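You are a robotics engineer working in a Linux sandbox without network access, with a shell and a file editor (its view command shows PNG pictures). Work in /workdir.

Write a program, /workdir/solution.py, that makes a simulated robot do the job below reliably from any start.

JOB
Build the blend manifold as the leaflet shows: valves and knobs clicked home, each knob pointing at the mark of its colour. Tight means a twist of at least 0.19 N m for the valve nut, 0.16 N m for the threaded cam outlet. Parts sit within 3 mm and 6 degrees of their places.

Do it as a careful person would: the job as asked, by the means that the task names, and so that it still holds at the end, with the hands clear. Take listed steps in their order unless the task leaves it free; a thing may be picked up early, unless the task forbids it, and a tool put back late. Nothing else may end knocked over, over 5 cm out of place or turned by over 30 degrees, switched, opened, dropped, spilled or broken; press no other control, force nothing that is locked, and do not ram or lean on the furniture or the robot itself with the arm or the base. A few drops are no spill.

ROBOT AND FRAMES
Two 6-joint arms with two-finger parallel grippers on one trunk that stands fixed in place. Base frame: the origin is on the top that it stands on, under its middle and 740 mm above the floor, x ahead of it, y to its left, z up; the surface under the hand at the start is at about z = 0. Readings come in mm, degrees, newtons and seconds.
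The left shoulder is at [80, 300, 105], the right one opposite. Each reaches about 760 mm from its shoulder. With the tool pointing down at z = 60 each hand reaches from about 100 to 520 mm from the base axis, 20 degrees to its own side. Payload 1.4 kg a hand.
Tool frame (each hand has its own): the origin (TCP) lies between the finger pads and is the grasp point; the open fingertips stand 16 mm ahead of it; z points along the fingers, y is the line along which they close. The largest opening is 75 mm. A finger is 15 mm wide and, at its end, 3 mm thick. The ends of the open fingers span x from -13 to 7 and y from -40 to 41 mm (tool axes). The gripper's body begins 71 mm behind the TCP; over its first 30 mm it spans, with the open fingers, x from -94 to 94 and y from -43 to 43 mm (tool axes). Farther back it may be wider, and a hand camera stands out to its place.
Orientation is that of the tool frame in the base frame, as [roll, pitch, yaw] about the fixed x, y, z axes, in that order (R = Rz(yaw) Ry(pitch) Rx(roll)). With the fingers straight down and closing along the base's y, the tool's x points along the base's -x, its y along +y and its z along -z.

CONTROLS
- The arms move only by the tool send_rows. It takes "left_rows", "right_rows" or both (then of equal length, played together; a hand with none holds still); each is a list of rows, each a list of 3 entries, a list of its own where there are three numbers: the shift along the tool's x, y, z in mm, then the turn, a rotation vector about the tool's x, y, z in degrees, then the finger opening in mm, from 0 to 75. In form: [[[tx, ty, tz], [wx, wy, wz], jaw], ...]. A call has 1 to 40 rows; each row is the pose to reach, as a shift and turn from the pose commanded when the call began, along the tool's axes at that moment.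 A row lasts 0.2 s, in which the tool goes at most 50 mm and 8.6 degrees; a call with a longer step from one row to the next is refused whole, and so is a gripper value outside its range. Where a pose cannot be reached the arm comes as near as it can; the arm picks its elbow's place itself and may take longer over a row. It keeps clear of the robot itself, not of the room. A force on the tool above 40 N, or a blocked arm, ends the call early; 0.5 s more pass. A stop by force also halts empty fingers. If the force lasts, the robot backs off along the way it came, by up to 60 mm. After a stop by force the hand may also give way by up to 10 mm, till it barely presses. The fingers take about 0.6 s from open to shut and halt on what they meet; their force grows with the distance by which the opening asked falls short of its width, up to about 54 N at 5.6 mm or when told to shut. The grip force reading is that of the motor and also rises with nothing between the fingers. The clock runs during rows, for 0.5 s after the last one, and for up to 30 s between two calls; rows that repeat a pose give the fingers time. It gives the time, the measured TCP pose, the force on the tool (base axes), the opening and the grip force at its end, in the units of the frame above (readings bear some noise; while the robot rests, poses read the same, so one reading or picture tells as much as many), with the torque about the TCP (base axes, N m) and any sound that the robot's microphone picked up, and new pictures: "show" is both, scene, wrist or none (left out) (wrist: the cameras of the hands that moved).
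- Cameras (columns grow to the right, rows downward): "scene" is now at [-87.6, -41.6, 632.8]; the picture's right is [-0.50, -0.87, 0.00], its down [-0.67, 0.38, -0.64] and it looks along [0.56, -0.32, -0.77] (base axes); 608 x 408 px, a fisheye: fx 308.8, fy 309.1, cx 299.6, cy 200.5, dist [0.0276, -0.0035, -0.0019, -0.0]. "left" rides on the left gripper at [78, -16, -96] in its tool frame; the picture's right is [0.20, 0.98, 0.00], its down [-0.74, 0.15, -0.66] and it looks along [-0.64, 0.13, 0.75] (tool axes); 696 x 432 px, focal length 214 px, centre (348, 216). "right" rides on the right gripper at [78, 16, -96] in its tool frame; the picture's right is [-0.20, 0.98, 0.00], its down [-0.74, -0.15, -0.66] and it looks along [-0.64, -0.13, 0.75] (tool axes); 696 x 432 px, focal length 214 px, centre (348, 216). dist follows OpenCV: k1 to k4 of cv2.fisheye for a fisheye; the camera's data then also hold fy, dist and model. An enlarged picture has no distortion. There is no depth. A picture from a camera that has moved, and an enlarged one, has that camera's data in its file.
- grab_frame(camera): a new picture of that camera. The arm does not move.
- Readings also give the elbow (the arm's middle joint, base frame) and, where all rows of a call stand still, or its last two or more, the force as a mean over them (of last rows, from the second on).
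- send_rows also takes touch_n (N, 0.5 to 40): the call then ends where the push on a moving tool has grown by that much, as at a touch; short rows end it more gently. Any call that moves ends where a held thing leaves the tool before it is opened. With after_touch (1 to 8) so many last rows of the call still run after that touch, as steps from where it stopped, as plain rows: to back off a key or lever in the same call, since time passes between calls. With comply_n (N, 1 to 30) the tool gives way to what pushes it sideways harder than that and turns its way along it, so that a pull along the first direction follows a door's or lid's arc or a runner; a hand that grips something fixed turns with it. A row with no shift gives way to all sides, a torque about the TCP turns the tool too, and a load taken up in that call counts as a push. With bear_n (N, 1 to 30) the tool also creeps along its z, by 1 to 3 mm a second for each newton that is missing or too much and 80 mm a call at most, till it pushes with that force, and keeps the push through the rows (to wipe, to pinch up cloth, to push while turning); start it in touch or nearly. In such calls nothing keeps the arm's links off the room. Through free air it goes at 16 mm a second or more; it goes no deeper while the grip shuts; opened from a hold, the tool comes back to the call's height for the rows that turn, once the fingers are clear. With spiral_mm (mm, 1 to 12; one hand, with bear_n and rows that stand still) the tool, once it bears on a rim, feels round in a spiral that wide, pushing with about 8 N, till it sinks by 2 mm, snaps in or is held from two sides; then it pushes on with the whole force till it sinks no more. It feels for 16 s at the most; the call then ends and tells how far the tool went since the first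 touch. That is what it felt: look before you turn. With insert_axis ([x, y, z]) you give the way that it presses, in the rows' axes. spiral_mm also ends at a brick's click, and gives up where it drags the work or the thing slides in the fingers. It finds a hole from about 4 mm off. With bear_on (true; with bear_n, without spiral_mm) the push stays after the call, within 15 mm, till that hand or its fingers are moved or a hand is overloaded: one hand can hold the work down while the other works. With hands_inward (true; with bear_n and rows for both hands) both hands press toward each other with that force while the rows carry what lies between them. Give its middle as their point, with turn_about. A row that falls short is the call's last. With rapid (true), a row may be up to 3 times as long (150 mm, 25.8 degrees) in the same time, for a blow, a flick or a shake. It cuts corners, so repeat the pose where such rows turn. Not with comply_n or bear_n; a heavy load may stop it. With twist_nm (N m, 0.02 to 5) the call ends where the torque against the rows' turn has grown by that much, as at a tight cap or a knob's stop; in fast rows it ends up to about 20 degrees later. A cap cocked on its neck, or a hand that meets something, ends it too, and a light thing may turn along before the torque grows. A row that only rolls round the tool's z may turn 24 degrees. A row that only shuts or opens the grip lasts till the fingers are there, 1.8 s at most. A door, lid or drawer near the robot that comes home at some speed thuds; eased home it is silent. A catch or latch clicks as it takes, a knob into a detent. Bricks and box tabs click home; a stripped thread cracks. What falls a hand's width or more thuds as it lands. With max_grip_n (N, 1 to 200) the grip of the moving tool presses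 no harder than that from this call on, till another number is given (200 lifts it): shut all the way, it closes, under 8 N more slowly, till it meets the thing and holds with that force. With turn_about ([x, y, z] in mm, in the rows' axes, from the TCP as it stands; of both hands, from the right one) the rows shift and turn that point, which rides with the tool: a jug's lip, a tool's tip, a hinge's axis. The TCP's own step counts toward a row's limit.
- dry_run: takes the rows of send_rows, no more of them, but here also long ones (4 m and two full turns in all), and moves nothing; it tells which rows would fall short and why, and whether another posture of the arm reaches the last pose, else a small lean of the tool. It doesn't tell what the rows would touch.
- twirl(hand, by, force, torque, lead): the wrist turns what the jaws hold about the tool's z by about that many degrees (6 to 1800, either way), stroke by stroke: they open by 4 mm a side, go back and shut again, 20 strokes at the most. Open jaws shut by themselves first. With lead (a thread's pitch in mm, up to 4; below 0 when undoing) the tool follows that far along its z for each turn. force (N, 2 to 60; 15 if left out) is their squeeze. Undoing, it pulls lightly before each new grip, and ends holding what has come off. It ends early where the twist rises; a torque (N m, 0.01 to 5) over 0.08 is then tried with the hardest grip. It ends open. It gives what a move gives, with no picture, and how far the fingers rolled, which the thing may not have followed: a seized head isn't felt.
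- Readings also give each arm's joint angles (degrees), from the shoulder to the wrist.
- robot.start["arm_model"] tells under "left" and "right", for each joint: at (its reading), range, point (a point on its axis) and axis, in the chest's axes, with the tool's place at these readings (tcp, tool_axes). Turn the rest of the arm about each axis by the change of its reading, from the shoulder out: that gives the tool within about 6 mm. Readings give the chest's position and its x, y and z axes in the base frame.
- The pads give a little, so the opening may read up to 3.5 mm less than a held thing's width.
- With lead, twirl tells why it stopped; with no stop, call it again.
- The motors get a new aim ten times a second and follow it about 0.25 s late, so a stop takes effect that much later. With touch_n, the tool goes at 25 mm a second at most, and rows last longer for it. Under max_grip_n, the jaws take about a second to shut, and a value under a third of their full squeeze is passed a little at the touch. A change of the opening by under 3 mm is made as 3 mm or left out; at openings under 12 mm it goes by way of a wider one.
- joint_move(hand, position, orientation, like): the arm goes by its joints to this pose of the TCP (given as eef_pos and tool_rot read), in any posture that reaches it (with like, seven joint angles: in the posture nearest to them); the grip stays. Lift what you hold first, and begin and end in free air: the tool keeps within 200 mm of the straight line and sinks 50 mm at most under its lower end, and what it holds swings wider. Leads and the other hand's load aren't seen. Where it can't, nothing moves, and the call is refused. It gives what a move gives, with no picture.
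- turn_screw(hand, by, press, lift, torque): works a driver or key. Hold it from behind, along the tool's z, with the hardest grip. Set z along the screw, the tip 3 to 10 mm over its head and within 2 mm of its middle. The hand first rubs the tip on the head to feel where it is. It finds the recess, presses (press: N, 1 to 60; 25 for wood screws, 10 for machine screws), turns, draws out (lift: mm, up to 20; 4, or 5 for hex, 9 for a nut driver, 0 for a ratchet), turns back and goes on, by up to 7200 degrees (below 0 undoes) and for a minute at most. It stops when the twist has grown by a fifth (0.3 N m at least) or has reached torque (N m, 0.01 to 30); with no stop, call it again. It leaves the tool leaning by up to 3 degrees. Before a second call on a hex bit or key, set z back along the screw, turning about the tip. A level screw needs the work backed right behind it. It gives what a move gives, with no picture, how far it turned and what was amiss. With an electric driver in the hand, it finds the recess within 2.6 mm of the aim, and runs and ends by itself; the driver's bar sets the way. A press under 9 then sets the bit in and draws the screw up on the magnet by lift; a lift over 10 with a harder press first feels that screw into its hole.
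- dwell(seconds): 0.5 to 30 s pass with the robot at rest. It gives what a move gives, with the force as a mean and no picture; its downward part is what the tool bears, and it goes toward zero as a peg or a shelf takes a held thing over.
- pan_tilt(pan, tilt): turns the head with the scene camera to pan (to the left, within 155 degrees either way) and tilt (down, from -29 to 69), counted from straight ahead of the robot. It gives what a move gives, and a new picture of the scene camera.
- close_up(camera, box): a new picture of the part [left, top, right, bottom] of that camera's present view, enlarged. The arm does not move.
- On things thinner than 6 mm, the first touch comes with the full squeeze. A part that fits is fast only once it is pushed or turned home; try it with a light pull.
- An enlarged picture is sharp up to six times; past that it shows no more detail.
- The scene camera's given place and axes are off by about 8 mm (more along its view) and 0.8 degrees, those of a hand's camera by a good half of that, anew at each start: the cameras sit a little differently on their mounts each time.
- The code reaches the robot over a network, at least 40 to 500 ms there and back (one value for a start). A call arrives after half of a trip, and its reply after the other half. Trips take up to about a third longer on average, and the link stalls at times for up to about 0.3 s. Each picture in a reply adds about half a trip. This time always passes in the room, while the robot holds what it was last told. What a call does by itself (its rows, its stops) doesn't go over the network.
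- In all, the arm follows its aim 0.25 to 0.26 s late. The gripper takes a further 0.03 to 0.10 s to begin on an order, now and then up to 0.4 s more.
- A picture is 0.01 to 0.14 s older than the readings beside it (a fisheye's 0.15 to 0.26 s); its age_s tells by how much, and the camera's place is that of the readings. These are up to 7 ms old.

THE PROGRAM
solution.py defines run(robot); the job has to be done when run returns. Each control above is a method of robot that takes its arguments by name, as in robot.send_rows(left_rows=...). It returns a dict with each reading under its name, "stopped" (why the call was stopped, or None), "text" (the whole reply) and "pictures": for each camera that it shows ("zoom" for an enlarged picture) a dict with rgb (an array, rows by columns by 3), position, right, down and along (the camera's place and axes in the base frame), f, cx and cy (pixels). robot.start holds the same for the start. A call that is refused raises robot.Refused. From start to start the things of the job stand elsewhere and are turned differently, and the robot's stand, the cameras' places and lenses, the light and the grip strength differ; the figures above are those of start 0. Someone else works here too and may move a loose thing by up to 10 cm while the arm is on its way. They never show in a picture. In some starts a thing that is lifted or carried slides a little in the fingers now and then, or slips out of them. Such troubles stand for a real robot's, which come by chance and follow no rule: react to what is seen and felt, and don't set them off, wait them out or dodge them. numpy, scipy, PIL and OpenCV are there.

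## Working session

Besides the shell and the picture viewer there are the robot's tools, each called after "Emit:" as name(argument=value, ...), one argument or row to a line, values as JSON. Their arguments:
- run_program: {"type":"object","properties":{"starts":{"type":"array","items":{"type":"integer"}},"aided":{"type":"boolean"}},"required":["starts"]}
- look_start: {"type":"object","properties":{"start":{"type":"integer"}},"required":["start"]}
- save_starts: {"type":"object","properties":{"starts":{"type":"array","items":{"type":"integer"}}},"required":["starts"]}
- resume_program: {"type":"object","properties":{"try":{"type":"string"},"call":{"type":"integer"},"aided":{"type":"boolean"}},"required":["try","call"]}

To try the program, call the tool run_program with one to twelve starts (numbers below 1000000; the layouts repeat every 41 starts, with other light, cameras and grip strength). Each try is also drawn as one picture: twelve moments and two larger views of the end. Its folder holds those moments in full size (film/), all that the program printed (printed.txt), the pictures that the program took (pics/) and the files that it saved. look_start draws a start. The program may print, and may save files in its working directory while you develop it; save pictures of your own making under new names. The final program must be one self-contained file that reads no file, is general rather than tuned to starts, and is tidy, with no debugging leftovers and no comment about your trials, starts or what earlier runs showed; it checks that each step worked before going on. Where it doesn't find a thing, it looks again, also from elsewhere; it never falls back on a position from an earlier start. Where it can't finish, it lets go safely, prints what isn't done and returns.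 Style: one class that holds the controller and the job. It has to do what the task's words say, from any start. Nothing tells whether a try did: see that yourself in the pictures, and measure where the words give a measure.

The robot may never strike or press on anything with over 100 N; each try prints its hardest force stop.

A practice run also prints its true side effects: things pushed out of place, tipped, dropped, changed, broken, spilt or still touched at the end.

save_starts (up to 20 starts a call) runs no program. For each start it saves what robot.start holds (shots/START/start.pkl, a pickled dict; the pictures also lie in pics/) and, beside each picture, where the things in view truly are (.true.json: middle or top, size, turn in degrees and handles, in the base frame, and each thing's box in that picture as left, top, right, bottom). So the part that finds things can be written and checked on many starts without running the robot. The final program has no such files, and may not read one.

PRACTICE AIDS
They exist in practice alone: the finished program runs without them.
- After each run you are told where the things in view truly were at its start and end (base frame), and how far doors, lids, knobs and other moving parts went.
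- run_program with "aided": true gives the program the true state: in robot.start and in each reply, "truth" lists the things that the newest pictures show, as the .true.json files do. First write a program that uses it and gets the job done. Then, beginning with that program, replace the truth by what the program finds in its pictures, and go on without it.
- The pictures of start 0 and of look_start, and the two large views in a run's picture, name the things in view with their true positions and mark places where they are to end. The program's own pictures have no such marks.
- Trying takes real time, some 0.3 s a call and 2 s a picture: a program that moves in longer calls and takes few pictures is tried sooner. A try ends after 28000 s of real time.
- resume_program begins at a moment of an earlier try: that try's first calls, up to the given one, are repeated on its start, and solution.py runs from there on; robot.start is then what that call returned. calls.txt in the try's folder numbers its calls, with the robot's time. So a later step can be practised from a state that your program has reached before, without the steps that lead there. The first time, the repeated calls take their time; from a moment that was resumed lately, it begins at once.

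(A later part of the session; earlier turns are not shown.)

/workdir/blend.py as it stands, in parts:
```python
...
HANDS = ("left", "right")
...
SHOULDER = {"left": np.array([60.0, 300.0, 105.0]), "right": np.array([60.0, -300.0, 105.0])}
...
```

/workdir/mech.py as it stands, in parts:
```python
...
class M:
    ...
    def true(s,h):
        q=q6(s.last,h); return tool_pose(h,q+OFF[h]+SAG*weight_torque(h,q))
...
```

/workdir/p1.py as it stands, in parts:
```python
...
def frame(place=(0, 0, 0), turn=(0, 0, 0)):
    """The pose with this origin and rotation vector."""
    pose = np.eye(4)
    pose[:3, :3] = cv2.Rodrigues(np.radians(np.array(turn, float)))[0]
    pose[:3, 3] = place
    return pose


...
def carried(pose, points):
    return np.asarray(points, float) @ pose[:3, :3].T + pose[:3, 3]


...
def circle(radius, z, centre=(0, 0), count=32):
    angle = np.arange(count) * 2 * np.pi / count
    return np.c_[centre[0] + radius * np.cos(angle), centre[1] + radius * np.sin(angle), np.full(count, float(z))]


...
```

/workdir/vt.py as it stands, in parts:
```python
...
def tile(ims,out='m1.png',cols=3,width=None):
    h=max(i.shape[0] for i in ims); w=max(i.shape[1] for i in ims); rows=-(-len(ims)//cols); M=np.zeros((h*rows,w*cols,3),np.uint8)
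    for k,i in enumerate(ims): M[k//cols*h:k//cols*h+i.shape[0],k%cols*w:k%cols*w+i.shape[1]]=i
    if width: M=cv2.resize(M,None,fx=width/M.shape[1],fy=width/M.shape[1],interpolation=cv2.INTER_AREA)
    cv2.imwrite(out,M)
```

```bash
cd /workdir && cat p2.py && cat mech.py && cat dev.py && cat vt.py
```

```text
# ---------------------------------------------------------------- pictures

def log_colours(rgb):
    """Brightness, warmth and greenness of each pixel, on a log scale."""
    red, green, blue = cv2.split(np.log(rgb + 4))
    return np.dstack([(red + green + blue) / 3, red - blue, green - (red + blue) / 2])


def wood_colour(rgb):
    """The table's colour in a picture; all other colours are judged against it."""
    pixels = log_colours(cv2.blur(rgb.astype(np.float32), (3, 3)))[::3, ::3].reshape(-1, 3)
    light, warm, green = pixels.T
    pixels = pixels[(warm > 0.28) & (warm < 0.9) & (green > 0) & (green < 0.16) & (light > 3.8)]
    if len(pixels) < 800:
        return None
    return np.median(pixels[pixels[:, 1] > np.percentile(pixels[:, 1], 85) - 0.12], 0)


def above(value, level, width):
    return np.clip(0.5 + (value - level) / width, 0, 1)


def colour_maps(rgb, wood):
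    """How much each pixel looks like each material, from 0 to 1."""
    light, warm, green = cv2.split(log_colours(rgb) - wood.astype(np.float32))
    is_wood = ((abs(warm) < 0.1) & (abs(green) < 0.06)).astype(np.float32)
    height, width = light.shape
    total, weight = (cv2.resize(cv2.GaussianBlur(cv2.resize(m, (width // 8, height // 8), interpolation=cv2.INTER_AREA),
                                                 (0, 0), 6), (width, height)) for m in (light * is_wood, is_wood))
    light = light - total / (weight + 0.08)
    lit = above(light, -1.5, 0.4)
    plain = above(-abs(green + 0.04), -0.14, 0.1)
    black = above(-light - 1.5 * warm, 0.85, 0.4) * above(-light, 0.2, 0.2)
    return {
        "wood": above(-abs(warm), -0.17, 0.12) * plain * above(light, -0.9, 0.3),
        "white": above(-abs(warm + 0.36), -0.17, 0.12) * plain * above(light - 1.5 * np.maximum(-0.4 - warm, 0), -0.15, 0.3),
        "black": np.maximum(black * above(warm, -0.5, 0.12) * plain, above(-light, 1.15, 0.3)),
        "hole": above(-light, 1.0, 0.8),
        "grey": above(-warm, 0.3, 0.4) * above(light, -0.95, 0.4) * above(-light, -0.15, 0.4) * above(warm, -0.9, 0.2),
        "board": above(-abs(warm + 0.7), -0.13, 0.08) * above(-abs(green), -0.1, 0.06) * lit,
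        "brass": above(warm + 2 * green, 0.35, 0.4) * above(warm, 0.1, 0.2) * lit,
        "blue": above(-warm, 0.9, 0.4) * above(-green, -0.15, 0.1) * lit,
        "yellow": above(warm + 2 * green, 0.9, 0.8) * above(green, 0.12, 0.1) * lit,
        "green": above(green, 0.17, 0.25) * above(-warm, 0.1, 0.2) * lit,
    }


def make_view(picture, camera, wood):
    """A picture with its camera's pose, its colour maps and an empty mask of hidden pixels."""
    rgb = cv2.GaussianBlur(picture["rgb"].astype(np.float32), (0, 0), 0.8)
    return Record(rgb=rgb, maps=colour_maps(rgb, wood), camera=camera, f=picture["f"],
                  middle=np.array([picture["cx"], picture["cy"]]) - 0.5, hidden=np.zeros(rgb.shape[:2], np.uint8))


def given_camera(picture):
    pose = frame(picture["position"])
    pose[:3, :3] = Rotation.from_matrix(np.c_[picture["right"], picture["down"], picture["along"]]).as_matrix()
    return pose


def pixels_of(view, points):
    """Where points given in the camera's frame show in the picture."""
    return view.middle + view.f * points[..., :2] / np.maximum(points[..., 2:], 4)


def project(view, points):
    return pixels_of(view, carried(inverse(view.camera), points))


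def on_plane(view, pixels, height):
    """The points at this height that show at these pixels."""
    flat = (np.asarray(pixels, float) - view.middle) / view.f
    rays = np.concatenate([flat, np.ones(flat.shape[:-1] + (1,))], -1) @ view.camera[:3, :3].T
    eye = view.camera[:3, 3]
    return eye + rays * ((height - eye[2]) / np.minimum(rays[..., 2:], -1e-3))


def visible(view, pixels, hidden):
    height, width = hidden.shape
    inside = (pixels > 2).all(-1) & (pixels < (width - 3, height - 3)).all(-1)
    index = np.clip(pixels, 0, (width - 1, height - 1)).astype(int)
    return inside & (hidden[index[..., 1], index[..., 0]] == 0)


def fill_hull(image, pixels, value):
    corners = cv2.convexHull((np.clip(pixels, -2e4, 2e4) * 16).astype(np.int32))
    cv2.fillConvexPoly(image, corners, value, cv2.LINE_8, 4)


def cover(view, mask, solids, pose, margin):
    """Marks the pixels of these solids, grown by a margin in mm."""
    into_camera = inverse(view.camera) @ pose
    for solid in solids:
        points = carried(into_camera, solid.points)
        if points[:, 2].min() < 5:
            ahead, behind = points[points[:, 2] >= 5], points[points[:, 2] < 5]
            share = (ahead[:, None, 2:] - 5) / (ahead[:, None, 2:] - behind[None, :, 2:])
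            points = np.vstack([ahead, (ahead[:, None] + share * (behind[None] - ahead[:, None])).reshape(-1, 3)])
        if len(points):
            fill_hull(mask, pixels_of(view, (points[:, None] + circle(margin, 0, count=6)).reshape(-1, 3)), 1)


def outline(view, model, pose, with_solids=True):
    """Points on the model's visible edges: place, outward direction in the picture, and colour."""
    into_camera = inverse(view.camera) @ pose
    eye = inverse(into_camera)[:3, 3]
    solids = model.solids if with_solids else []
    prints = [patch for patch in model.prints if steepness(eye, patch) > (0.7 if patch.colour == "hole" else 0.2)]
    found, hulls = [], []
    for item in solids + prints:
        pixels = pixels_of(view, carried(into_camera, item.points))
        order = cv2.convexHull(pixels.astype(np.float32), returnPoints=False)[:, 0]
        order = np.r_[order, order[0]]
        steps = np.diff(pixels[order], axis=0)
        normals = np.c_[steps[:, 1], -steps[:, 0]] / (np.linalg.norm(steps, axis=1, keepdims=True) + 1e-9)
        run = np.r_[0, np.cumsum(np.linalg.norm(np.diff(item.points[order], axis=0), axis=1))]
        stations = (np.arange(count := int(np.clip(run[-1] / 1.5, 30, 120))) + 0.5) * run[-1] / count
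        points = np.stack([np.interp(stations, run, item.points[order, axis]) for axis in range(3)], 1)
        found.append((points, normals[np.searchsorted(run, stations) - 1], item.colour))
        hulls.append((normals, (normals * pixels[order[:-1]]).sum(1)))
    edges = []
    for number, (points, normals, colour) in enumerate(found):
        keep = np.ones(len(points), bool)
        if number < len(solids):
            beyond = pixels_of(view, carried(into_camera, points)) + 1.5 * normals
            for other, (sides, levels) in enumerate(hulls[:len(solids)]):
                if other != number:
                    keep &= (beyond @ sides.T - levels).max(1) > 0
        edges.append((points[keep], normals[keep], np.full(keep.sum(), colour, "U8")))
    if not edges:
        return np.zeros((0, 3)), np.zeros((0, 2)), np.zeros(0, "U8")
    return tuple(np.concatenate(column) for column in zip(*edges))


def steepness(eye, patch):
    sight = eye - patch.points.mean(0)
    return sight[2] / np.linalg.norm(sight)


def find_edges(view, hidden, pixels, normals, colours, reach, sharp):
    """How far along each normal the picture's edge lies, and whether there is one."""
    steps = np.arange(-reach - 2, reach + 2.01, 0.5)
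    grid = (pixels[:, None] + steps[:, None] * normals[:, None]).astype(np.float32)
    match = np.zeros(grid.shape[:2], np.float32)
    for colour in set(colours) - {"any"}:
        rows = colours == colour
        match[rows] = cv2.remap(view.maps[colour], grid[rows], None, cv2.INTER_LINEAR)
    strength = match[:, :-6] - match[:, 6:]
    if sharp:
        rgb = cv2.remap(view.rgb, grid, None, cv2.INTER_CUBIC)
        contrast = np.linalg.norm(rgb[:, :-6] - rgb[:, 6:], axis=2) / (0.45 * np.linalg.norm(rgb, axis=2).mean(1, keepdims=True) + 10)
        plausible = (colours == "any") | (match[:, :len(steps) // 2].max(1) > 0.35)
        strength = contrast * plausible[:, None]
    steps = steps[3:-3]
    best = np.clip(np.argmax(strength * np.exp(-0.4 * (steps / reach) ** 2), 1), 1, len(steps) - 2)
    before, peak, after = (strength[np.arange(len(best)), best + k] for k in (-1, 0, 1))
    shift = steps[best] + 0.25 * np.clip((before - after) / np.minimum(before - 2 * peak + after, -1e-6), -2, 2)
    seen = visible(view, pixels, hidden)
    return shift, seen & (peak > 0.22) & visible(view, pixels + shift[:, None] * normals, hidden), seen


def fit_edges(views, model, pose, spread, reaches=(3, 1.5, 0.8, 0.5, 0.5), with_solids=True, pivot=None):
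    """Fits a model's pose to edges in the views, given as (view, hidden mask) pairs.

    The spread is the doubt about the first pose, as shifts and turns about the pivot along the base axes.
    The result's support is the share of the visible outline that lies on edges.
    """
    pivot = pose[:3, 3] if pivot is None else pivot
    prior, total = np.diag(1 / np.array(spread, float) ** 2), np.zeros(6)
    information, hits, looked = np.zeros((6, 6)), 0, 0
    for reach in reaches:
        rows, gaps, widths, looked = [], [], [], 0
        for view, hidden in views:
            points, normals, colours = outline(view, model, pose, with_solids)
            world = carried(pose, points)
            local = carried(inverse(view.camera), world)
            ahead = (local[:, 2] > 15) & visible(view, pixels_of(view, local), hidden)
            if ahead.sum() < 5:
                continue
            world, local, normals, colours = world[ahead], local[ahead], normals[ahead], colours[ahead]
            scale = view.f / local[:, 2]
            window = max(2.0, round(reach * np.median(scale)))
            shift, good, seen = find_edges(view, hidden, pixels_of(view, local), normals, colours, window, reach < 1)
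            across = np.c_[normals, -(normals * local[:, :2]).sum(1) / local[:, 2]] @ view.camera[:3, :3].T
            rows.append(np.c_[across, np.radians(np.cross(world - pivot - total[:3], across))][good])
            gaps.append((shift / scale)[good])
            widths.append((np.maximum(reach / 3, 0.45 / scale))[good])
            looked += seen.sum()
        if sum(map(len, gaps)) < 12:
            return Record(pose=pose, support=0.0, hits=0, information=np.zeros((6, 6)))
        rows, gaps, widths = np.vstack(rows), np.concatenate(gaps), np.concatenate(widths)
        step = np.zeros(6)
        for _ in range(5):
            weights = 0.25 / widths ** 2 / (1 + ((gaps - rows @ step) / widths) ** 2) ** 1.5
            information = rows.T @ (rows * weights[:, None])
            step = np.linalg.solve(information + prior, rows.T @ (gaps * weights) - prior @ total)
        about = frame(pivot + total[:3])
        pose = nudged(about, step) @ inverse(about) @ pose
        total += step
        hits = int((abs(gaps - rows @ step) < np.maximum(2 * widths, 0.55)).sum())
    return Record(pose=pose, support=hits / looked, hits=hits, information=information)
from vt import *
from dev import q6
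def mk(R,p):
    T=np.eye(4); T[:3,:3]=Rotation.from_matrix(R).as_matrix(); T[:3,3]=p; return T
MO={'left':frame((78.2,-16.1,-96.2),(-34.35,-27.95,74.7)),'right':frame((78.1,16.1,-96.1),(-29.51,-36.24,96.81))}
OFF={'left':np.array([.11,.58,-.04,1.61,1.32,.05]),'right':np.array([0,-.06,-.63,.39,.34,1.68])}
MT={'left':[4.5,2.5,-3.7,.55,0,-.15],'right':[4.4,-1.8,-3.2,-.17,.59,.28]}
DOWN=np.diag([-1.,1,-1,1])
def dn(p,yaw,tilt=0): return frame(p,(0,0,yaw))@DOWN@frame(turn=(0,-tilt,0))
def out(h,p): return heading_of(np.array(p)-SHOULDER[h])
class M:
    def __init__(s,robot):
        s.r=robot; s.last=dict(robot.start); s.jaw={h:75 for h in HANDS}; s.log=[]; s.f=open('log.txt','w'); s.ims=[]
        s.wood={'left':None,'right':None}; s.man=frame((300.5,-204.7,-1)); s.C={h:s.read(h) for h in HANDS}
    def pr(s,*a): print(*a,file=s.f,flush=True)
    def true(s,h):
        q=q6(s.last,h); return tool_pose(h,q+OFF[h]+SAG*weight_torque(h,q))
    def read(s,h): return tool_pose(h,q6(s.last,h))
    def cmd(s,h,T):
        q=joints_for(h,T); assert joint_room(q)>0,(q,T); return q-OFF[h]-SAG*weight_torque(h,q)
    def show(s,h,tag):
        r=s.last; T=s.true(h); known=('time_s','left_','right_','chest','head pan','left joints','right joints','truth','stopped')
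        s.pr(f'{tag:10s}',r['time_s'],T[:3,3].round(1),'z',np.degrees(T[:2,2]).round(1),'yaw',heading_of(-T[:3,0]).round(1),'F',r[h+'_contact_force'],'T',r[h+'_torque'],'w',r[h+'_width'],r[h+'_gripper_force'],(r['stopped'] or '')[:30],[l for l in r['text'].split('\n') if l and not l.startswith(known)] or '')
    def call(s,name,h,tag='',**k):
        r=getattr(s.r,name)(**k); s.last.update(r); s.show(h,tag or name); return r
    def rows(s,h,rows,tag='',**k):
        rows=[[list(map(float,o[:3])),list(map(float,o[3:6])),float(s.jaw[h])] for o in rows]
        r=s.call('send_rows',h,tag,**{h+'_rows':rows},**k); s.C[h]=s.C[h]@frame(*rows[-1][:2])
        e=offset(inverse(s.C[h])@s.read(h))
        if r['stopped'] or 'bear_n' in k: s.C[h]=s.read(h)
        elif abs(r[h+'_contact_force'][2])<4:
            a,b=(max(0,1-z/(1e-9+np.linalg.norm(v))) for z,v in ((1.2,e[:3]),(.6,e[3:]))); s.C[h]=s.C[h]@frame(e[:3]*a,e[3:]*b)
        return r
    def goto(s,h,T,jaw=None,tag='goto'):
        if jaw is not None: s.jaw[h]=jaw
        q0,q1=joints_for(h,s.C[h]),s.cmd(h,T); A=inverse(s.C[h]); n=int(np.ceil(np.abs(q1-q0).sum()/6))+1; n=min(n,39)
        return s.rows(h,[offset(A@tool_pose(h,q0+(q1-q0)*t)) for t in list(np.arange(1,n+1)/n)+[1]],tag)
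    def line(s,h,T,jaw=None,step=15,tag='line',hold=1,**k):
        if jaw is not None: s.jaw[h]=jaw
        o=offset(inverse(s.C[h])@tool_pose(h,s.cmd(h,T))); n=int(min(38,max(1,np.ceil(np.linalg.norm(o[:3])/step),np.ceil(np.linalg.norm(o[3:])/5))))
        return s.rows(h,[o*t for t in list(np.arange(1,n+1)/n)+[1]*hold],tag,**k)
    def fine(s,h,T,tol=.8):
        s.line(h,T)
        for i in range(3):
            e=T[:3,3]-s.true(h)[:3,3]
            if np.linalg.norm(e)<tol: break
            s.rel(h,e*.8,tag='fine')
    def rel(s,h,d,step=10,tag='rel',hold=1,jaw=None,turn=(0,0,0),**k):
        if jaw is not None: s.jaw[h]=jaw
        R=s.true(h)[:3,:3]; o=np.r_[np.array(d,float)@R,np.array(turn,float)@R]; n=int(min(38,max(1,np.ceil(np.linalg.norm(d)/step),np.ceil(np.linalg.norm(turn)/7))))
        return s.rows(h,[o*t for t in list(np.arange(1,n+1)/n)+[1]*hold],tag,**k)
    def grip(s,h,jaw,**k):
        s.jaw[h]=jaw; return s.rows(h,[np.zeros(6)]*3,'grip',**k)
    def cam(s,h): return s.true(h)@MO[h]@frame(MT[h][:3],MT[h][3:])
    def view(s,h,X=None,w=150):
        if s.wood[h] is None or X is None:
            p=s.r.grab_frame(camera=h)['pictures'][h]; s.wood[h]=wood_colour(p['rgb'])
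        if X is not None:
            c=carried(inverse(s.cam(h)),X); u,v=np.array([348,216])+214*c[:2]/c[2]; hh=w*432/696
            u=np.clip(u,w/2,696-w/2); v=np.clip(v,hh/2,432-hh/2)
            p=s.r.close_up(camera=h,box=[int(u-w/2),int(v-hh/2),int(u+w/2),int(v+hh/2)])['pictures']['zoom']
        v=make_view(p,s.cam(h),s.wood[h]); s.log.append(dict(p,cam=h,T=s.true(h),C=s.cam(h),wood=s.wood[h],w=s.last[h+'_width'])); return v
    def snap(s,h,X=None,w=150,items=()):
        v=s.view(h,X,w); s.ims.append(draw(v,items)); return v
    def fit(s,h,kind,T,spread=(6,6,1,5,5,10),w=150):
        v=s.view(h,T[:3,3],w); f=fit_edges([(v,v.hidden)],PARTS[kind],T,spread,(8,6,4,3,2,1.5,.8,.5,.5))
        s.ims.append(draw(v,[(PARTS[kind],f.pose,(0,0,255))])); s.pr('fit',kind,round(f.support,2),f.pose[:3,3].round(1),'axis',np.degrees(f.pose[:3,2]).round(1),'x',heading_of(f.pose[:3,0]).round(1)); return f.pose
    def fitman(s,h,X,w=260):
        v=s.view(h,X,w); f=fit_edges([(v,v.hidden)],MANIFOLD,s.man,(3,3,2,.5,.5,1),(4,3,1.5,.8,.5,.5),False,pivot=np.array(X,float))
        s.ims.append(draw(v,[(MANIFOLD,f.pose,(0,0,255))])); s.pr('man',round(f.support,2),offset(f.pose)); s.man=f.pose
    def scene(s,box):
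        p=s.r.close_up(camera='scene',box=box)['pictures']['zoom']; s.ims.append(cv2.resize((np.clip((p['rgb']/255.)**.7,0,1)*255).astype(np.uint8)[:,:,::-1],(432,432)))
    def bore(s,i,z=BOSS_TOP): return carried(s.man,[0,(list(BORES)+[OUTLET_HOLE])[i],z])
    def end(s):
        pickle.dump(s.log,open('log.pkl','wb'))
        if s.ims: tile(s.ims,'/workdir/m1.png',cols=3,width=1500)

def search(h,poses):
    best=max(poses,key=lambda T:min(joint_room(joints_for(h,T)),joint_room(joints_for(h,shifted(T,[0,0,40]))))); return best

def screw(m,h,b,z,y0,y1,jaw,lead=2,twist=.15,strokes=10,grip=200,rate=6):
    for k in range(strokes):
        ys=np.linspace(y0,y1,int(abs(y1-y0)/rate)+1)[1:]
        m.fine(h,dn([b[0],b[1],z],y0)) ; m.grip(h,0,max_grip_n=grip)
        A=inverse(m.C[h]); r=m.rows(h,[offset(A@tool_pose(h,m.cmd(h,dn([b[0],b[1],z-lead*(y0-y)/360],y)))) for y in ys],'stroke',twist_nm=twist)
        y=heading_of(-m.true(h)[:3,0]); z-=lead*(y0-y)/360
        if r['stopped']: return z
        m.grip(h,jaw); A=inverse(m.C[h]); m.rows(h,[offset(A@tool_pose(h,m.cmd(h,dn([b[0],b[1],z],y)))) for y in np.linspace(y1,y0,int(abs(y1-y0)/8)+2)[1:]],'back')
import numpy as np, pickle, json, cv2
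from scipy.spatial.transform import Rotation as Rot
def rpy2R(r): return Rot.from_euler('xyz',r,degrees=True).as_matrix()
def R2rpy(R): return Rot.from_matrix(R).as_euler('xyz',degrees=True)
def rv(v): return Rot.from_rotvec(np.radians(v)).as_matrix()
def logR(R): return np.degrees(Rot.from_matrix(R).as_rotvec())
DOWN=np.diag([-1.,1,-1])
def down(yaw,tilt=0,side=0):
    # yaw: heading of -x tool ; tilt>0 : fingers point outward (toward heading)
    return rv([0,0,yaw])@DOWN@rv([0,-tilt,0])@rv([side,0,0])
def camR(p): return np.array([p['right'],p['down'],p['along']],float).T
def project(p,X):
    X=np.atleast_2d(X); c=(X-np.array(p['position']))@camR(p)
    if p.get('model')=='fisheye':
        r=np.hypot(c[:,0],c[:,1]); th=np.arctan2(r,c[:,2]); k=p['dist']
        td=th*(1+k[0]*th**2+k[1]*th**4+k[2]*th**6+k[3]*th**8)
        return np.c_[p['cx']+p['f']*td*c[:,0]/r,p['cy']+p['fy']*td*c[:,1]/r]
    return np.c_[p['cx']+p['f']*c[:,0]/c[:,2],p['cy']+p['f']*c[:,1]/c[:,2]]
def back(p,uv,z):
    uv=np.atleast_2d(uv).astype(float); d=np.c_[(uv[:,0]-p['cx'])/p['f'],(uv[:,1]-p['cy'])/p['f'],np.ones(len(uv))]@camR(p).T
    o=np.array(p['position']); return o+d*((z-o[2])/d[:,2])[:,None]
def loadpic(base):
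    p=json.load(open(base+'.json')); p['rgb']=cv2.imread(base+'.png')[:,:,::-1].copy(); return p
class Dev:
    def __init__(s,robot):
        s.r=robot; s.last=dict(robot.start); s.cmd={}; s.jaw={h:75 for h in('left','right')}; s.log=[]; s.wide={}
    def upd(s,r):
        s.last.update(r); return r
    def pose(s,h): return np.array(s.last[h+'_eef_pos']),rpy2R(s.last[h+'_tool_rot'])
    def show(s,h,tag=''):
        r=s.last; print(tag,r['time_s'],r[h+'_eef_pos'],r[h+'_tool_rot'],'F',r[h+'_contact_force'],'T',r[h+'_torque'],'w',r[h+'_width'],r[h+'_gripper_force'],'q',r[h+'_joint angles'],r['stopped'],s.extra())
    def extra(s):
        known=('time_s','left_','right_','chest','head pan','left joints','right joints')
        return [l for l in s.last['text'].split('\n') if not l.startswith(known)]
    def jm(s,h,p,R,**k):
        s.upd(s.r.joint_move(hand=h,position=[float(v) for v in p],orientation=[float(v) for v in R2rpy(R)],**k)); s.cmd[h]=(np.array(p,float),R)
    def go(s,h,p=None,R=None,jaw=None,step=30,hold=1,**k):
        if h not in s.cmd: s.cmd[h]=s.pose(h)
        p0,R0=s.cmd[h]; p=p0 if p is None else np.array(p,float); R=R0 if R is None else R
        if jaw is not None: s.jaw[h]=jaw
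        d=R0.T@(p-p0); w=logR(R0.T@R)
        n=int(min(38,max(1,np.ceil(np.linalg.norm(d)/step),np.ceil(np.linalg.norm(w)/7))))
        rows=[[list(map(float,d*t)),list(map(float,w*t)),s.jaw[h]] for t in list(np.arange(1,n+1)/n)+[1]*hold]
        r=s.upd(s.r.send_rows(**{h+'_rows':rows},**k)); s.cmd[h]=(p,R)
        if r['stopped']: s.cmd[h]=s.pose(h)
        return r
    def rec(s,p,cam,tag):
        e=dict(p); e['cam']=cam; e['tag']=tag; e['read']={k:v for k,v in s.last.items() if k not in('pictures','text')}; s.log.append(e); return p
    def grab(s,cam,tag=''):
        p=s.r.grab_frame(camera=cam)['pictures'][cam]; s.wide[cam]=p; return s.rec(p,cam,tag)
    def zoom(s,cam,box,tag=''):
        return s.rec(s.r.close_up(camera=cam,box=[int(round(b)) for b in box])['pictures']['zoom'],cam,tag)
    def zoomat(s,cam,X,w=116,tag=''):
        u,v=project(s.wide[cam],X)[0]; H,W=s.wide[cam]['rgb'].shape[:2]; h=w*432/696 if cam!='scene' else w
        u=np.clip(u,w/2,W-w/2); v=np.clip(v,h/2,H-h/2)
        return s.zoom(cam,[u-w/2,v-h/2,u+w/2,v+h/2],tag)
    def save(s): pickle.dump(s.log,open('log.pkl','wb'))

class Kin:
    LIM=np.array([[-148,173],[-88,118],[2,175],[-88,88],[2,178],[-118,118]],float)
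    def __init__(s,h):
        s.sg=1 if h=='right' else -1; s.base=np.array([60.,-300*s.sg,105.])
    def frames(s,q):
        q=np.array(q,float); out=[]
        R=rv([0,0,s.sg*q[0]]); p=s.base.copy(); out.append((p,s.sg*R[:,2]))
        p=p+R@[20,0,0]; out.append((p,R[:,1])); R=R@rv([0,q[1],0])
        p=p+R@[0,0,264]; out.append((p,R[:,1])); R=R@rv([0,q[2],0])
        p=p+R@[-60,0,245]; out.append((p,R[:,1])); R=R@rv([0,q[3],0])
        p=p+R@[0,0,73.9]; out.append((p,s.sg*R[:,0])); R=R@rv([s.sg*(q[4]-90),0,0])
        out.append((p,s.sg*R[:,2])); R=R@rv([0,0,s.sg*q[5]])
        return out,p+R@[44.1,0,166.3],R
    def fk(s,q): return s.frames(q)[1:]
    def ik(s,p,R):
        W=np.array(p)-R@[44.1,0,166.3]-s.base
        a=np.arctan2(W[1],W[0]); r=np.hypot(W[0],W[1])
        M=rv([0,0,-np.degrees(a)])@R
        b,c,e=Rot.from_matrix(M).as_euler('YXZ'); b=b%(2*np.pi)
        x=r-20-73.9*np.sin(b); z=W[2]-73.9*np.cos(b); L2=np.hypot(60,245)
        cs=(x*x+z*z-264**2-L2**2)/(2*264*L2)
        if abs(cs)>1: return None
        g=np.arccos(cs); q2=np.arctan2(x,z)-np.arctan2(L2*np.sin(g),264+L2*np.cos(g)); q3=g+np.arctan2(60,245)
        return np.degrees([s.sg*a,q2,q3,b-q2-q3,np.pi/2+s.sg*c,s.sg*e])
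    def margin(s,p,R):
        q=s.ik(p,R)
        return -99 if q is None else float(np.min(np.minimum(q-s.LIM[:,0],s.LIM[:,1]-q)))
def q6(r,h): q=r[h+'_joint angles']; return np.array(q[:2]+q[3:])
from blend import *
import pickle, json, glob
from dev import loadpic
np.set_printoptions(precision=2,suppress=True,linewidth=170)
def draw(view,items,solids=True,gamma=.7,scale=1):
    im=(np.clip((view.rgb/255.)**gamma,0,1)*255).astype(np.uint8)[:,:,::-1].copy()
    im[view.hidden>0]=(im[view.hidden>0]*.6+np.array([60,0,60])).astype(np.uint8)
    if scale!=1: im=cv2.resize(im,None,fx=scale,fy=scale,interpolation=cv2.INTER_CUBIC)
    for model,pose,col in items:
        P,N,C=outline(view,model,pose,solids and model is not MANIFOLD)
        for u in project(view,carried(pose,P)): cv2.circle(im,tuple(int(np.clip(v,-9999,9999)) for v in (u+.5)*scale),1,col,-1)
    return im
def tile(ims,out='m1.png',cols=3,width=None):
    h=max(i.shape[0] for i in ims); w=max(i.shape[1] for i in ims); rows=-(-len(ims)//cols); M=np.zeros((h*rows,w*cols,3),np.uint8)
    for k,i in enumerate(ims): M[k//cols*h:k//cols*h+i.shape[0],k%cols*w:k%cols*w+i.shape[1]]=i
    if width: M=cv2.resize(M,None,fx=width/M.shape[1],fy=width/M.shape[1],interpolation=cv2.INTER_AREA)
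    cv2.imwrite(out,M)
```

View /workdir/start0/pics/000_scene.png

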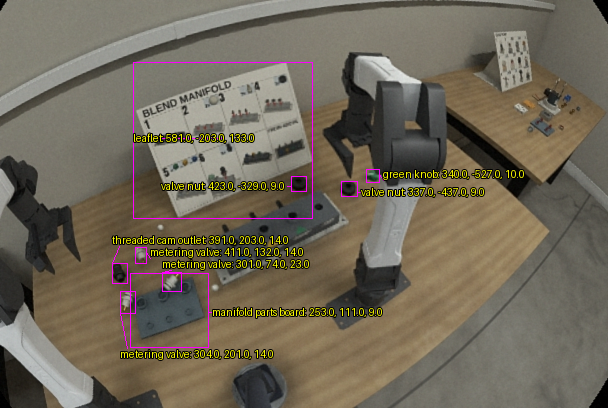

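```bash
cd /workdir && ls runs shots/0 shots/0/pics && cat shots/0/pics/000_scene.true.json | head -c 5000; echo; cat t12.py; cat solution.py; cat shots/0/pics/000_scene.json
```

```text
runs:
001_start0
004_start0
005_start0
006_start0
007_start0
007_start12
007_start7
008_start0
009_start0
010_start0
011_start0
011_start7
012_start0
013_start0
014_start0
015_start0
016_start0
017_start0
018_start0
019_start0
020_start0
021_start0
022_start0
023_start0
024_start0
025_start0

shots/0:
pics
start.pkl

shots/0/pics:
000_left.json
000_left.png
000_left.true.json
000_right.json
000_right.png
000_right.true.json
000_scene.json
000_scene.png
000_scene.true.json
{"time_s": 0.0, "things": [{"name": "check ball", "centre": [476.0, 63.0, 8.0], "size": [16.0, 16.0, 16.0], "yaw": -139.0, "tilt": 0, "foot_top_z": [0.0, 16.0]}, {"name": "metering valve", "centre": [304.0, 201.0, 14.0], "size": [28.0, 28.0, 45.0], "yaw": 130.0, "tilt": 90, "foot_top_z": [0.0, 28.0], "box": [120, 291, 135, 313]}, {"name": "valve nut", "centre": [337.0, -437.0, 9.0], "size": [42.0, 42.0, 18.0], "yaw": 37.0, "tilt": 0, "foot_top_z": [0.0, 18.0], "box": [341, 181, 357, 196]}, {"name": "blue knob", "centre": [281.0, -708.0, 10.0], "size": [32.0, 41.0, 19.0], "yaw": 76.0, "tilt": 0, "foot_top_z": [0.0, 19.0]}, {"name": "metering valve", "centre": [411.0, 132.0, 14.0], "size": [28.0, 28.0, 45.0], "yaw": -174.0, "tilt": 90, "foot_top_z": [0.0, 28.0], "box": [135, 247, 146, 263]}, {"name": "valve nut", "centre": [423.0, -329.0, 9.0], "size": [42.0, 42.0, 18.0], "yaw": 15.0, "tilt": 0, "foot_top_z": [0.0, 18.0], "box": [291, 176, 306, 191]}, {"name": "yellow knob", "centre": [194.0, -427.0, 10.0], "size": [32.0, 41.0, 19.0], "yaw": 56.0, "tilt": 0, "foot_top_z": [0.0, 19.0]}, {"name": "metering valve", "centre":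 [301.0, 74.0, 23.0], "size": [28.0, 28.0, 45.0], "yaw": -61.0, "tilt": 90, "foot_top_z": [9.0, 37.0], "box": [162, 272, 181, 291]}, {"name": "valve nut", "centre": [242.0, -505.0, 9.0], "size": [42.0, 42.0, 18.0], "yaw": -99.0, "tilt": 0, "foot_top_z": [0.0, 18.0]}, {"name": "green knob", "centre": [340.0, -527.0, 10.0], "size": [32.0, 41.0, 19.0], "yaw": 165.0, "tilt": 0, "foot_top_z": [0.0, 19.0], "box": [366, 169, 379, 182]}, {"name": "threaded cam outlet", "centre": [391.0, 203.0, 14.0], "size": [34.0, 29.0, 50.0], "yaw": 97.0, "tilt": 96, "foot_top_z": [-3.0, 32.0], "box": [112, 263, 127, 283]}, {"name": "manifold parts board", "centre": [253.0, 111.0, 9.0], "size": [156.0, 104.0, 17.0], "yaw": -95.0, "tilt": 0, "foot_top_z": [0.0, 17.0], "box": [130, 273, 208, 347]}, {"name": "leaflet", "centre": [581.0, -203.0, 133.0], "size": [420.0, 193.0, 265.0], "yaw": -90.0, "tilt": 0, "foot_top_z": [0.0, 265.0], "box": [133, 62, 312, 218]}]}
from vt import *
def wire(v,im,solids,pose,col=(0,255,0),sc=1):
    for s in solids:
        P=s.points; U=(project(v,carried(pose,P))+.5)*sc
        if len(P)==8:
            for i in range(8):
                for j in range(i):
                    if (abs(P[i]-P[j])>1e-6).sum()==1: cv2.line(im,tuple((U[i]*16).astype(int)),tuple((U[j]*16).astype(int)),col,1,cv2.LINE_AA,4)
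        else:
            for u in U: cv2.circle(im,tuple(u.astype(int)),1,col,-1)
if __name__=='__main__':
    ims=[]
    p=loadpic('runs/001_start0/pics/006_zoom'); w=wood_colour(loadpic('runs/001_start0/pics/000_scene')['rgb'])
    v=make_view(p,given_camera(p),w)
    f=fit_edges([(v,v.hidden)],MANIFOLD,frame((300,-204.5,0)),(10,10,10,1,1,2),(10,10,8,6,4,3,1.5,.8,.5,.5),False); print(f.support,offset(f.pose))
    im=draw(v,[],scale=2); wire(v,im,MANIFOLD.solids,f.pose,sc=2); ims.append(im[200:1080])
    L=pickle.load(open('runs/015_start0/log.pkl','rb')); e=L[5]; print([x['f'] for x in L])
    v=make_view(e,e['C'],e['wood'])
    f=fit_edges([(v,v.hidden)],MANIFOLD,frame((300,-204.5,2)),(3,3,3,1,1,2),(4,3,1.5,.8,.5,.5),False); print(f.support,offset(f.pose))
    im=draw(v,[],scale=2); wire(v,im,MANIFOLD.solids,f.pose,sc=2); ims.append(im)
    tile(ims,cols=2,width=2000)
import sys; sys.path.insert(0,'/workdir')
from mech import *
def run(robot):
    m=M(robot); h='right'; m.jaw={'left':50,'right':38}; m.man=frame((299.5,-204.8,-3))
    try:
        b=np.array([298.5,-314.7,46]); m.line(h,dn([*b[:2],125],75)); 
        z=screw(m,h,b,83,75,-75,38)
        for i in range(24):
            r=m.rel(h,[0,0,0],turn=(0,0,-2),hold=3,tag='turn')
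            if r['stopped'] or r['right_torque'][2]>.8: break
        m.grip(h,45); m.snap(h,b,w=200)
    finally: m.end()
{"position": [-87.6, -41.6, 632.8], "right": [-0.4975, -0.8674, 0.0], "down": [-0.6662, 0.3821, -0.6404], "along": [0.5555, -0.3186, -0.768], "f": 308.8, "cx": 299.6, "cy": 200.5, "fy": 309.1, "dist": [0.0276, -0.0035, -0.0019, -0.0], "model": "fisheye", "age_s": 0.167}
```

```bash
cd /workdir && cat > t13.py <<'E'
import json,glob,numpy as np,cv2,pickle
from vt import *
def truth(n):
    T={}
    for f in sorted(glob.glob(f'shots/{n}/pics/*.true.json')):
        for t in json.load(open(f))['things']: T[(t['name'],tuple(t['centre']))]=t
    return list(T.values())
if __name__=='__main__':
  ims=[]
  for n in range(30):
    im=np.full((300,440,3),255,np.uint8); P=lambda x,y:(int(150-y*.36),int(290-x*.36))
    for h in HANDS: cv2.circle(im,P(*SHOULDER[h][:2]),18,(150,150,150),-1); cv2.circle(im,P(*SHOULDER[h][:2]),int(470*.36),(220,220,220),1)
    for t in truth(n):
        c=t['centre']; nm=t['name']
        col={'check ball':(255,0,255),'metering valve':(0,0,255),'valve nut':(0,0,0),'blue knob':(255,0,0),'yellow knob':(0,200,255),'green knob':(0,200,0),'threaded cam outlet':(128,0,128)}.get(nm)
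        if col: cv2.circle(im,P(*c[:2]),int(t['size'][0]*.18),col,-1)
        else:
            pts=carried(frame(c,(0,0,t['yaw'])),[(a*t['size'][0]/2,b*t['size'][1]/2,0) for a,b in((1,1),(1,-1),(-1,-1),(-1,1))])
            cv2.polylines(im,[np.array([P(*p[:2]) for p in pts])],True,(100,100,100))
    cv2.putText(im,str(n),(5,20),0,.7,(0,0,0),2); cv2.rectangle(im,(0,0),(439,299),(0,0,0)); ims.append(im)
  tile(ims,cols=5,width=2000)
E
python t13.py; python - <<'E'
import pickle
s=pickle.load(open('/workdir/shots/3/start.pkl','rb'))
print(s.keys()); print(s['text'][:1500])
E
```

```text
dict_keys(['stopped', 'text', 'time_s', 'left_eef_pos', 'left_tool_rot', 'left_contact_force', 'left_torque', 'left_width', 'left_gripper_force', 'left_joint angles', 'left_elbow', 'right_eef_pos', 'right_tool_rot', 'right_contact_force', 'right_torque', 'right_width', 'right_gripper_force', 'right_joint angles', 'right_elbow', 'chest position', 'chest axes', 'head pan, tilt', 'pictures', 'arm_model'])
time_s: 0.0
left_eef_pos: [398.8, 297.2, 134.9]
left_tool_rot: [-179.6, 0.2, -179.7]
left_contact_force: [-0.4, 0.3, 0.3]
left_torque: [0.0, 0.0, -0.01]
left_width: 75.0
left_gripper_force: 0.0
left_joint angles: [0.2, 24.9, 0.0, 71.8, 83.1, 89.6, 0.5]
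left_elbow: [190.9, 299.1, 344.1]
right_eef_pos: [397.3, -297.9, 131.3]
right_tool_rot: [179.8, -0.1, 179.7]
right_contact_force: [0.0, -0.6, -0.5]
right_torque: [0.0, 0.01, 0.05]
right_width: 75.0
right_gripper_force: 0.1
right_joint angles: [0.2, 24.9, 0.0, 72.7, 82.5, 89.8, 0.5]
right_elbow: [190.9, -299.2, 345.0]
chest position: [-0.1, 0.0, 104.9]
chest axes: [[1.0, 0.0, 0.0], [0.0, 1.0, 0.0], [0.0, 0.0, 1.0]]
head pan, tilt: [-38.6, 67.3]
```

View /workdir/m1.png

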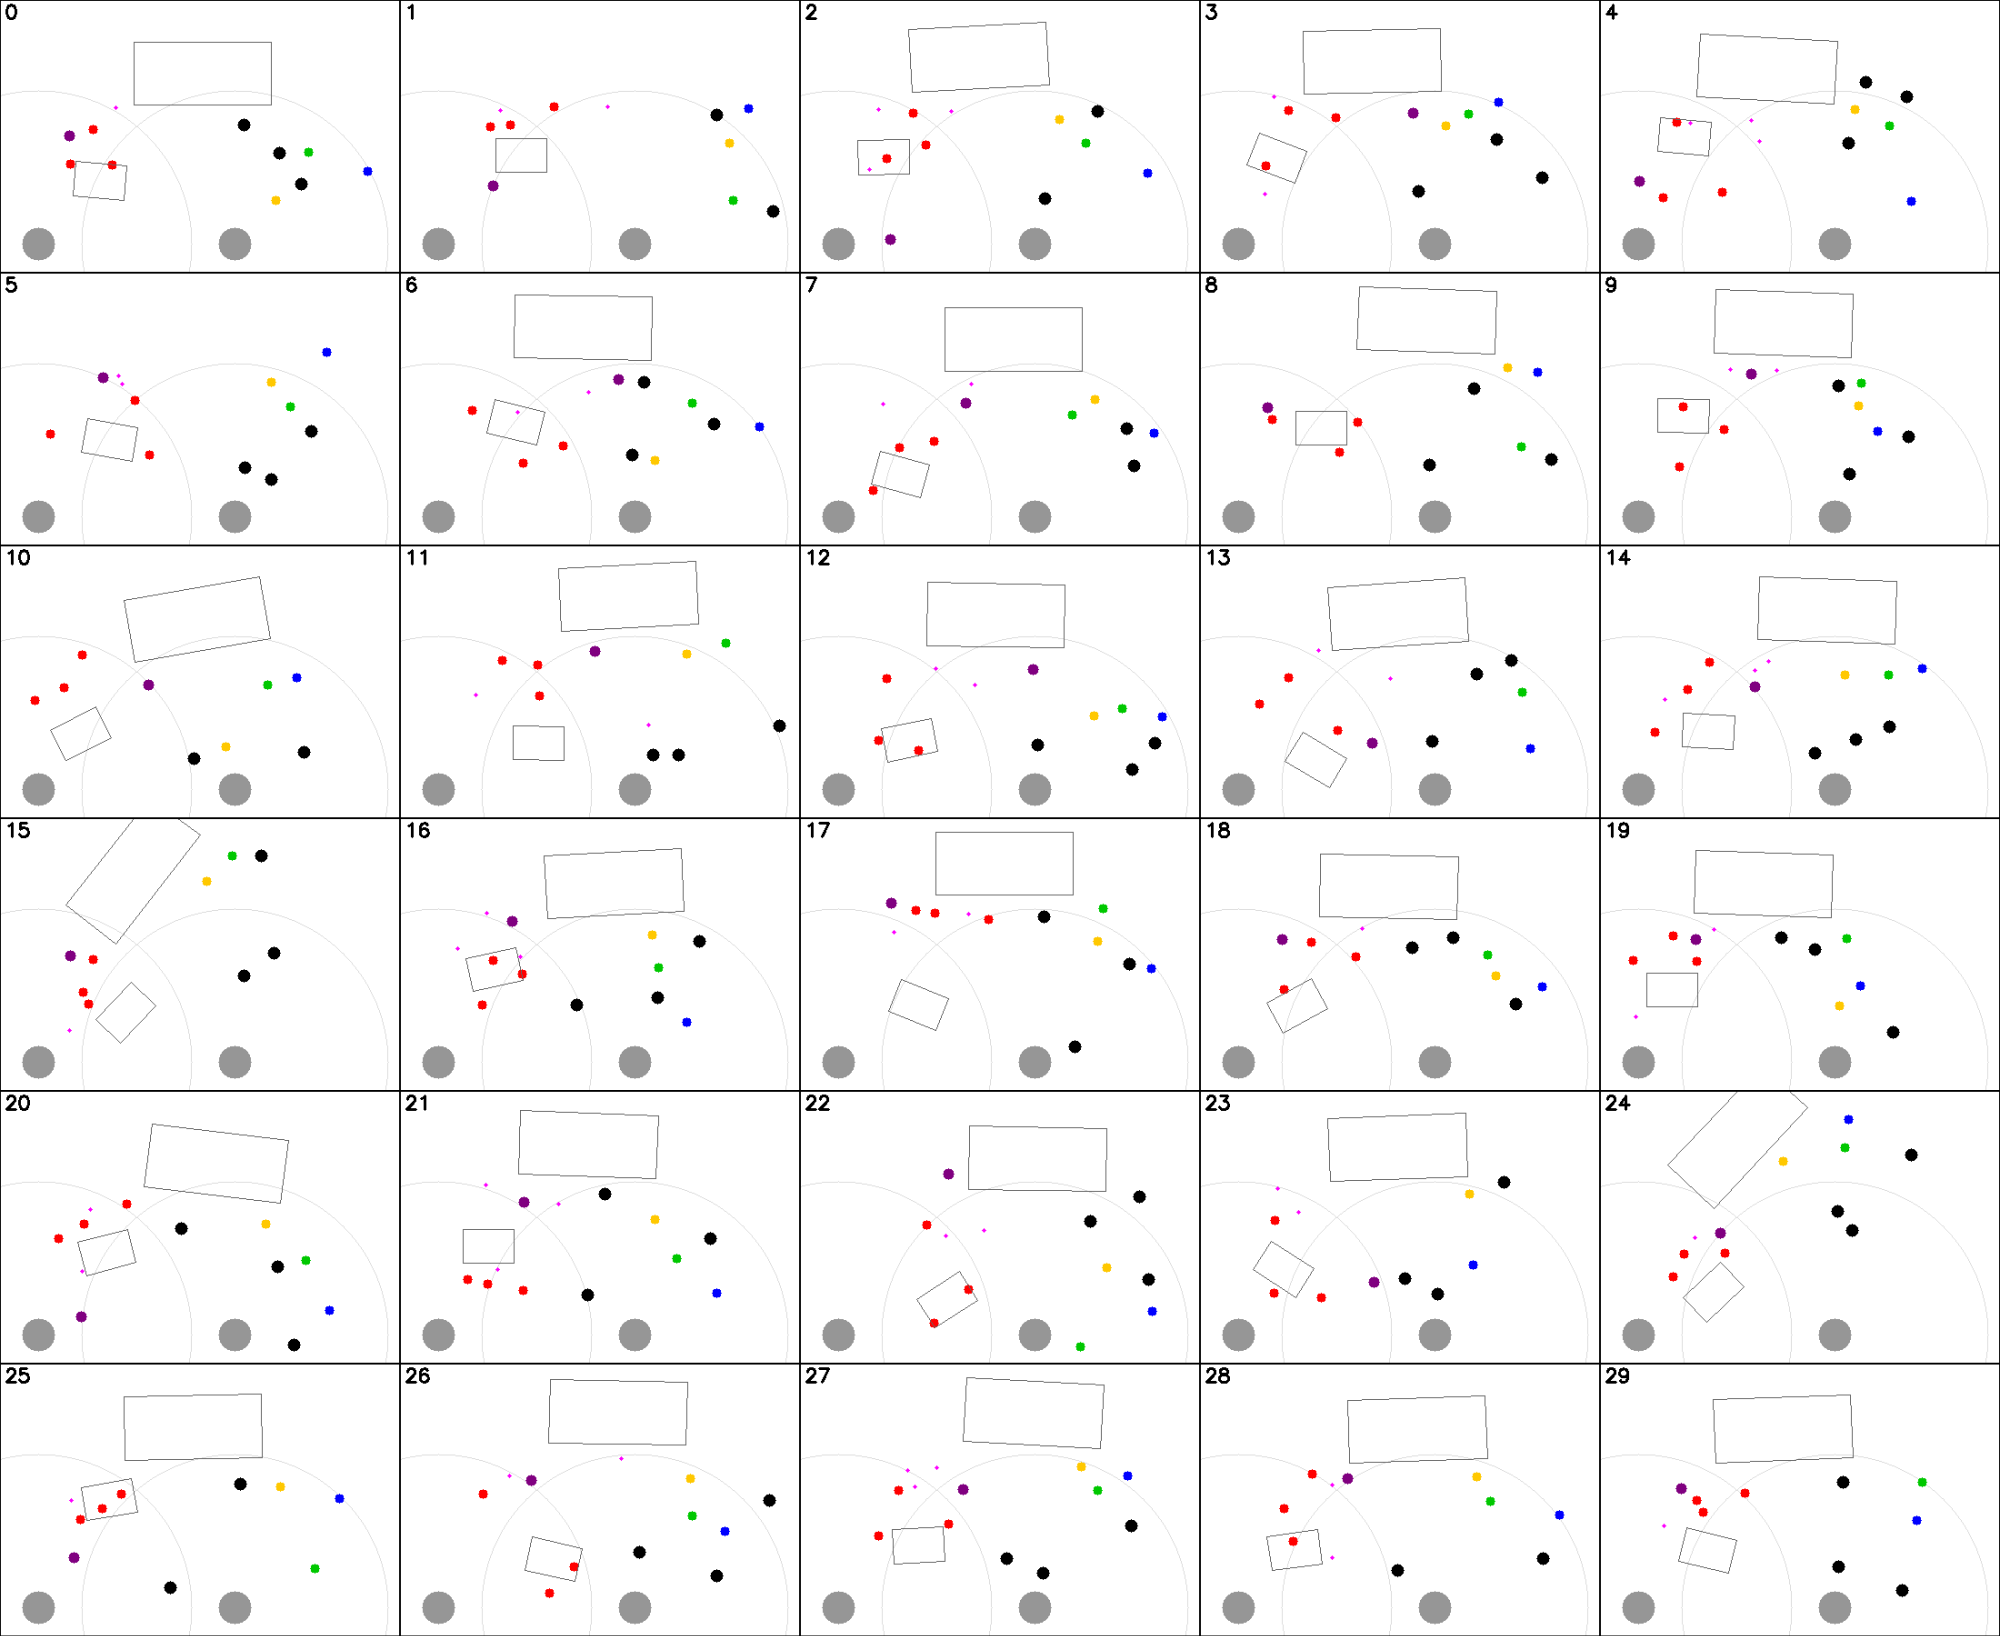

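```bash
cd /workdir && cat > t14.py <<'E'
from vt import *
for n in (0,7,12):
    L=pickle.load(open(f'runs/007_start{n}/log.pkl','rb'))
    print([(i,e['cam'],e['tag'],round(e['f'])) for i,e in enumerate(L) if e['cam']=='scene'], len(L))
L=pickle.load(open(f'runs/007_start7/log.pkl','rb'))
S=[e for e in L if e['cam']=='scene']
for e in S: print(e['position'],e['read']['head pan, tilt'],e['read']['left_joint angles'],e['read']['right_joint angles'],e['rgb'].shape)
tile([e['rgb'][:,:,::-1] for e in S],cols=4,width=1800)
L=pickle.load(open(f'runs/008_start0/log.pkl','rb')); print([(e['cam'],e['tag'],round(e['f'])) for e in L])
E
python t14.py; ls runs/001_start0/pics runs/004_start0/pics | grep png | tr '\n' ' '
```

```text
[(72, 'scene', 'scene', 868), (73, 'scene', 'scene', 817), (74, 'scene', 'scene', 812)] 75
[(72, 'scene', 'scene', 860), (73, 'scene', 'scene', 832), (74, 'scene', 'scene', 794)] 75
[(72, 'scene', 'scene', 874), (73, 'scene', 'scene', 806), (74, 'scene', 'scene', 822)] 75
[-86.6 -26.9 626.1] [-27.8, 58.1] [-27.5, -20.7, 0.0, 103.7, 72.2, 87.4, -6.4] [-27.5, -20.8, 0.0, 103.8, 72.0, 86.9, -7.1] (608, 608, 3)
[-86.6 -26.9 626.1] [-27.8, 58.1] [-27.5, -20.7, 0.0, 103.7, 72.2, 87.4, -6.4] [-27.5, -20.8, 0.0, 103.8, 72.0, 86.9, -7.1] (608, 608, 3)
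[-86.6 -26.9 626.1] [-27.8, 58.1] [-27.5, -20.7, 0.0, 103.7, 72.2, 87.4, -6.4] [-27.5, -20.8, 0.0, 103.8, 72.0, 86.9, -7.1] (608, 608, 3)
[('scene', 'grip0_75', 1035), ('scene', 'grip0_0', 1035), ('scene', 'grip90_75', 1032), ('scene', 'grip90_0', 1032), ('scene', 'grip45_75', 1034), ('scene', 'grip45_0', 1034), ('left', 'jaw75', 214), ('left', 'jaw75', 708), ('left', 'jaw50', 214), ('left', 'jaw50', 708), ('left', 'jaw30', 214), ('left', 'jaw30', 708), ('left', 'jaw16', 214), ('left', 'jaw16', 708), ('left', 'jaw0', 214), ('left', 'jaw0', 708)]
000_left.png 000_right.png 000_scene.png 001_zoom.png 002_zoom.png 003_zoom.png 004_zoom.png 005_zoom.png 006_zoom.png 007_zoom.png 000_left.png 000_right.png 000_scene.png 055_zoom.png 056_zoom.png 057_left.png 
```

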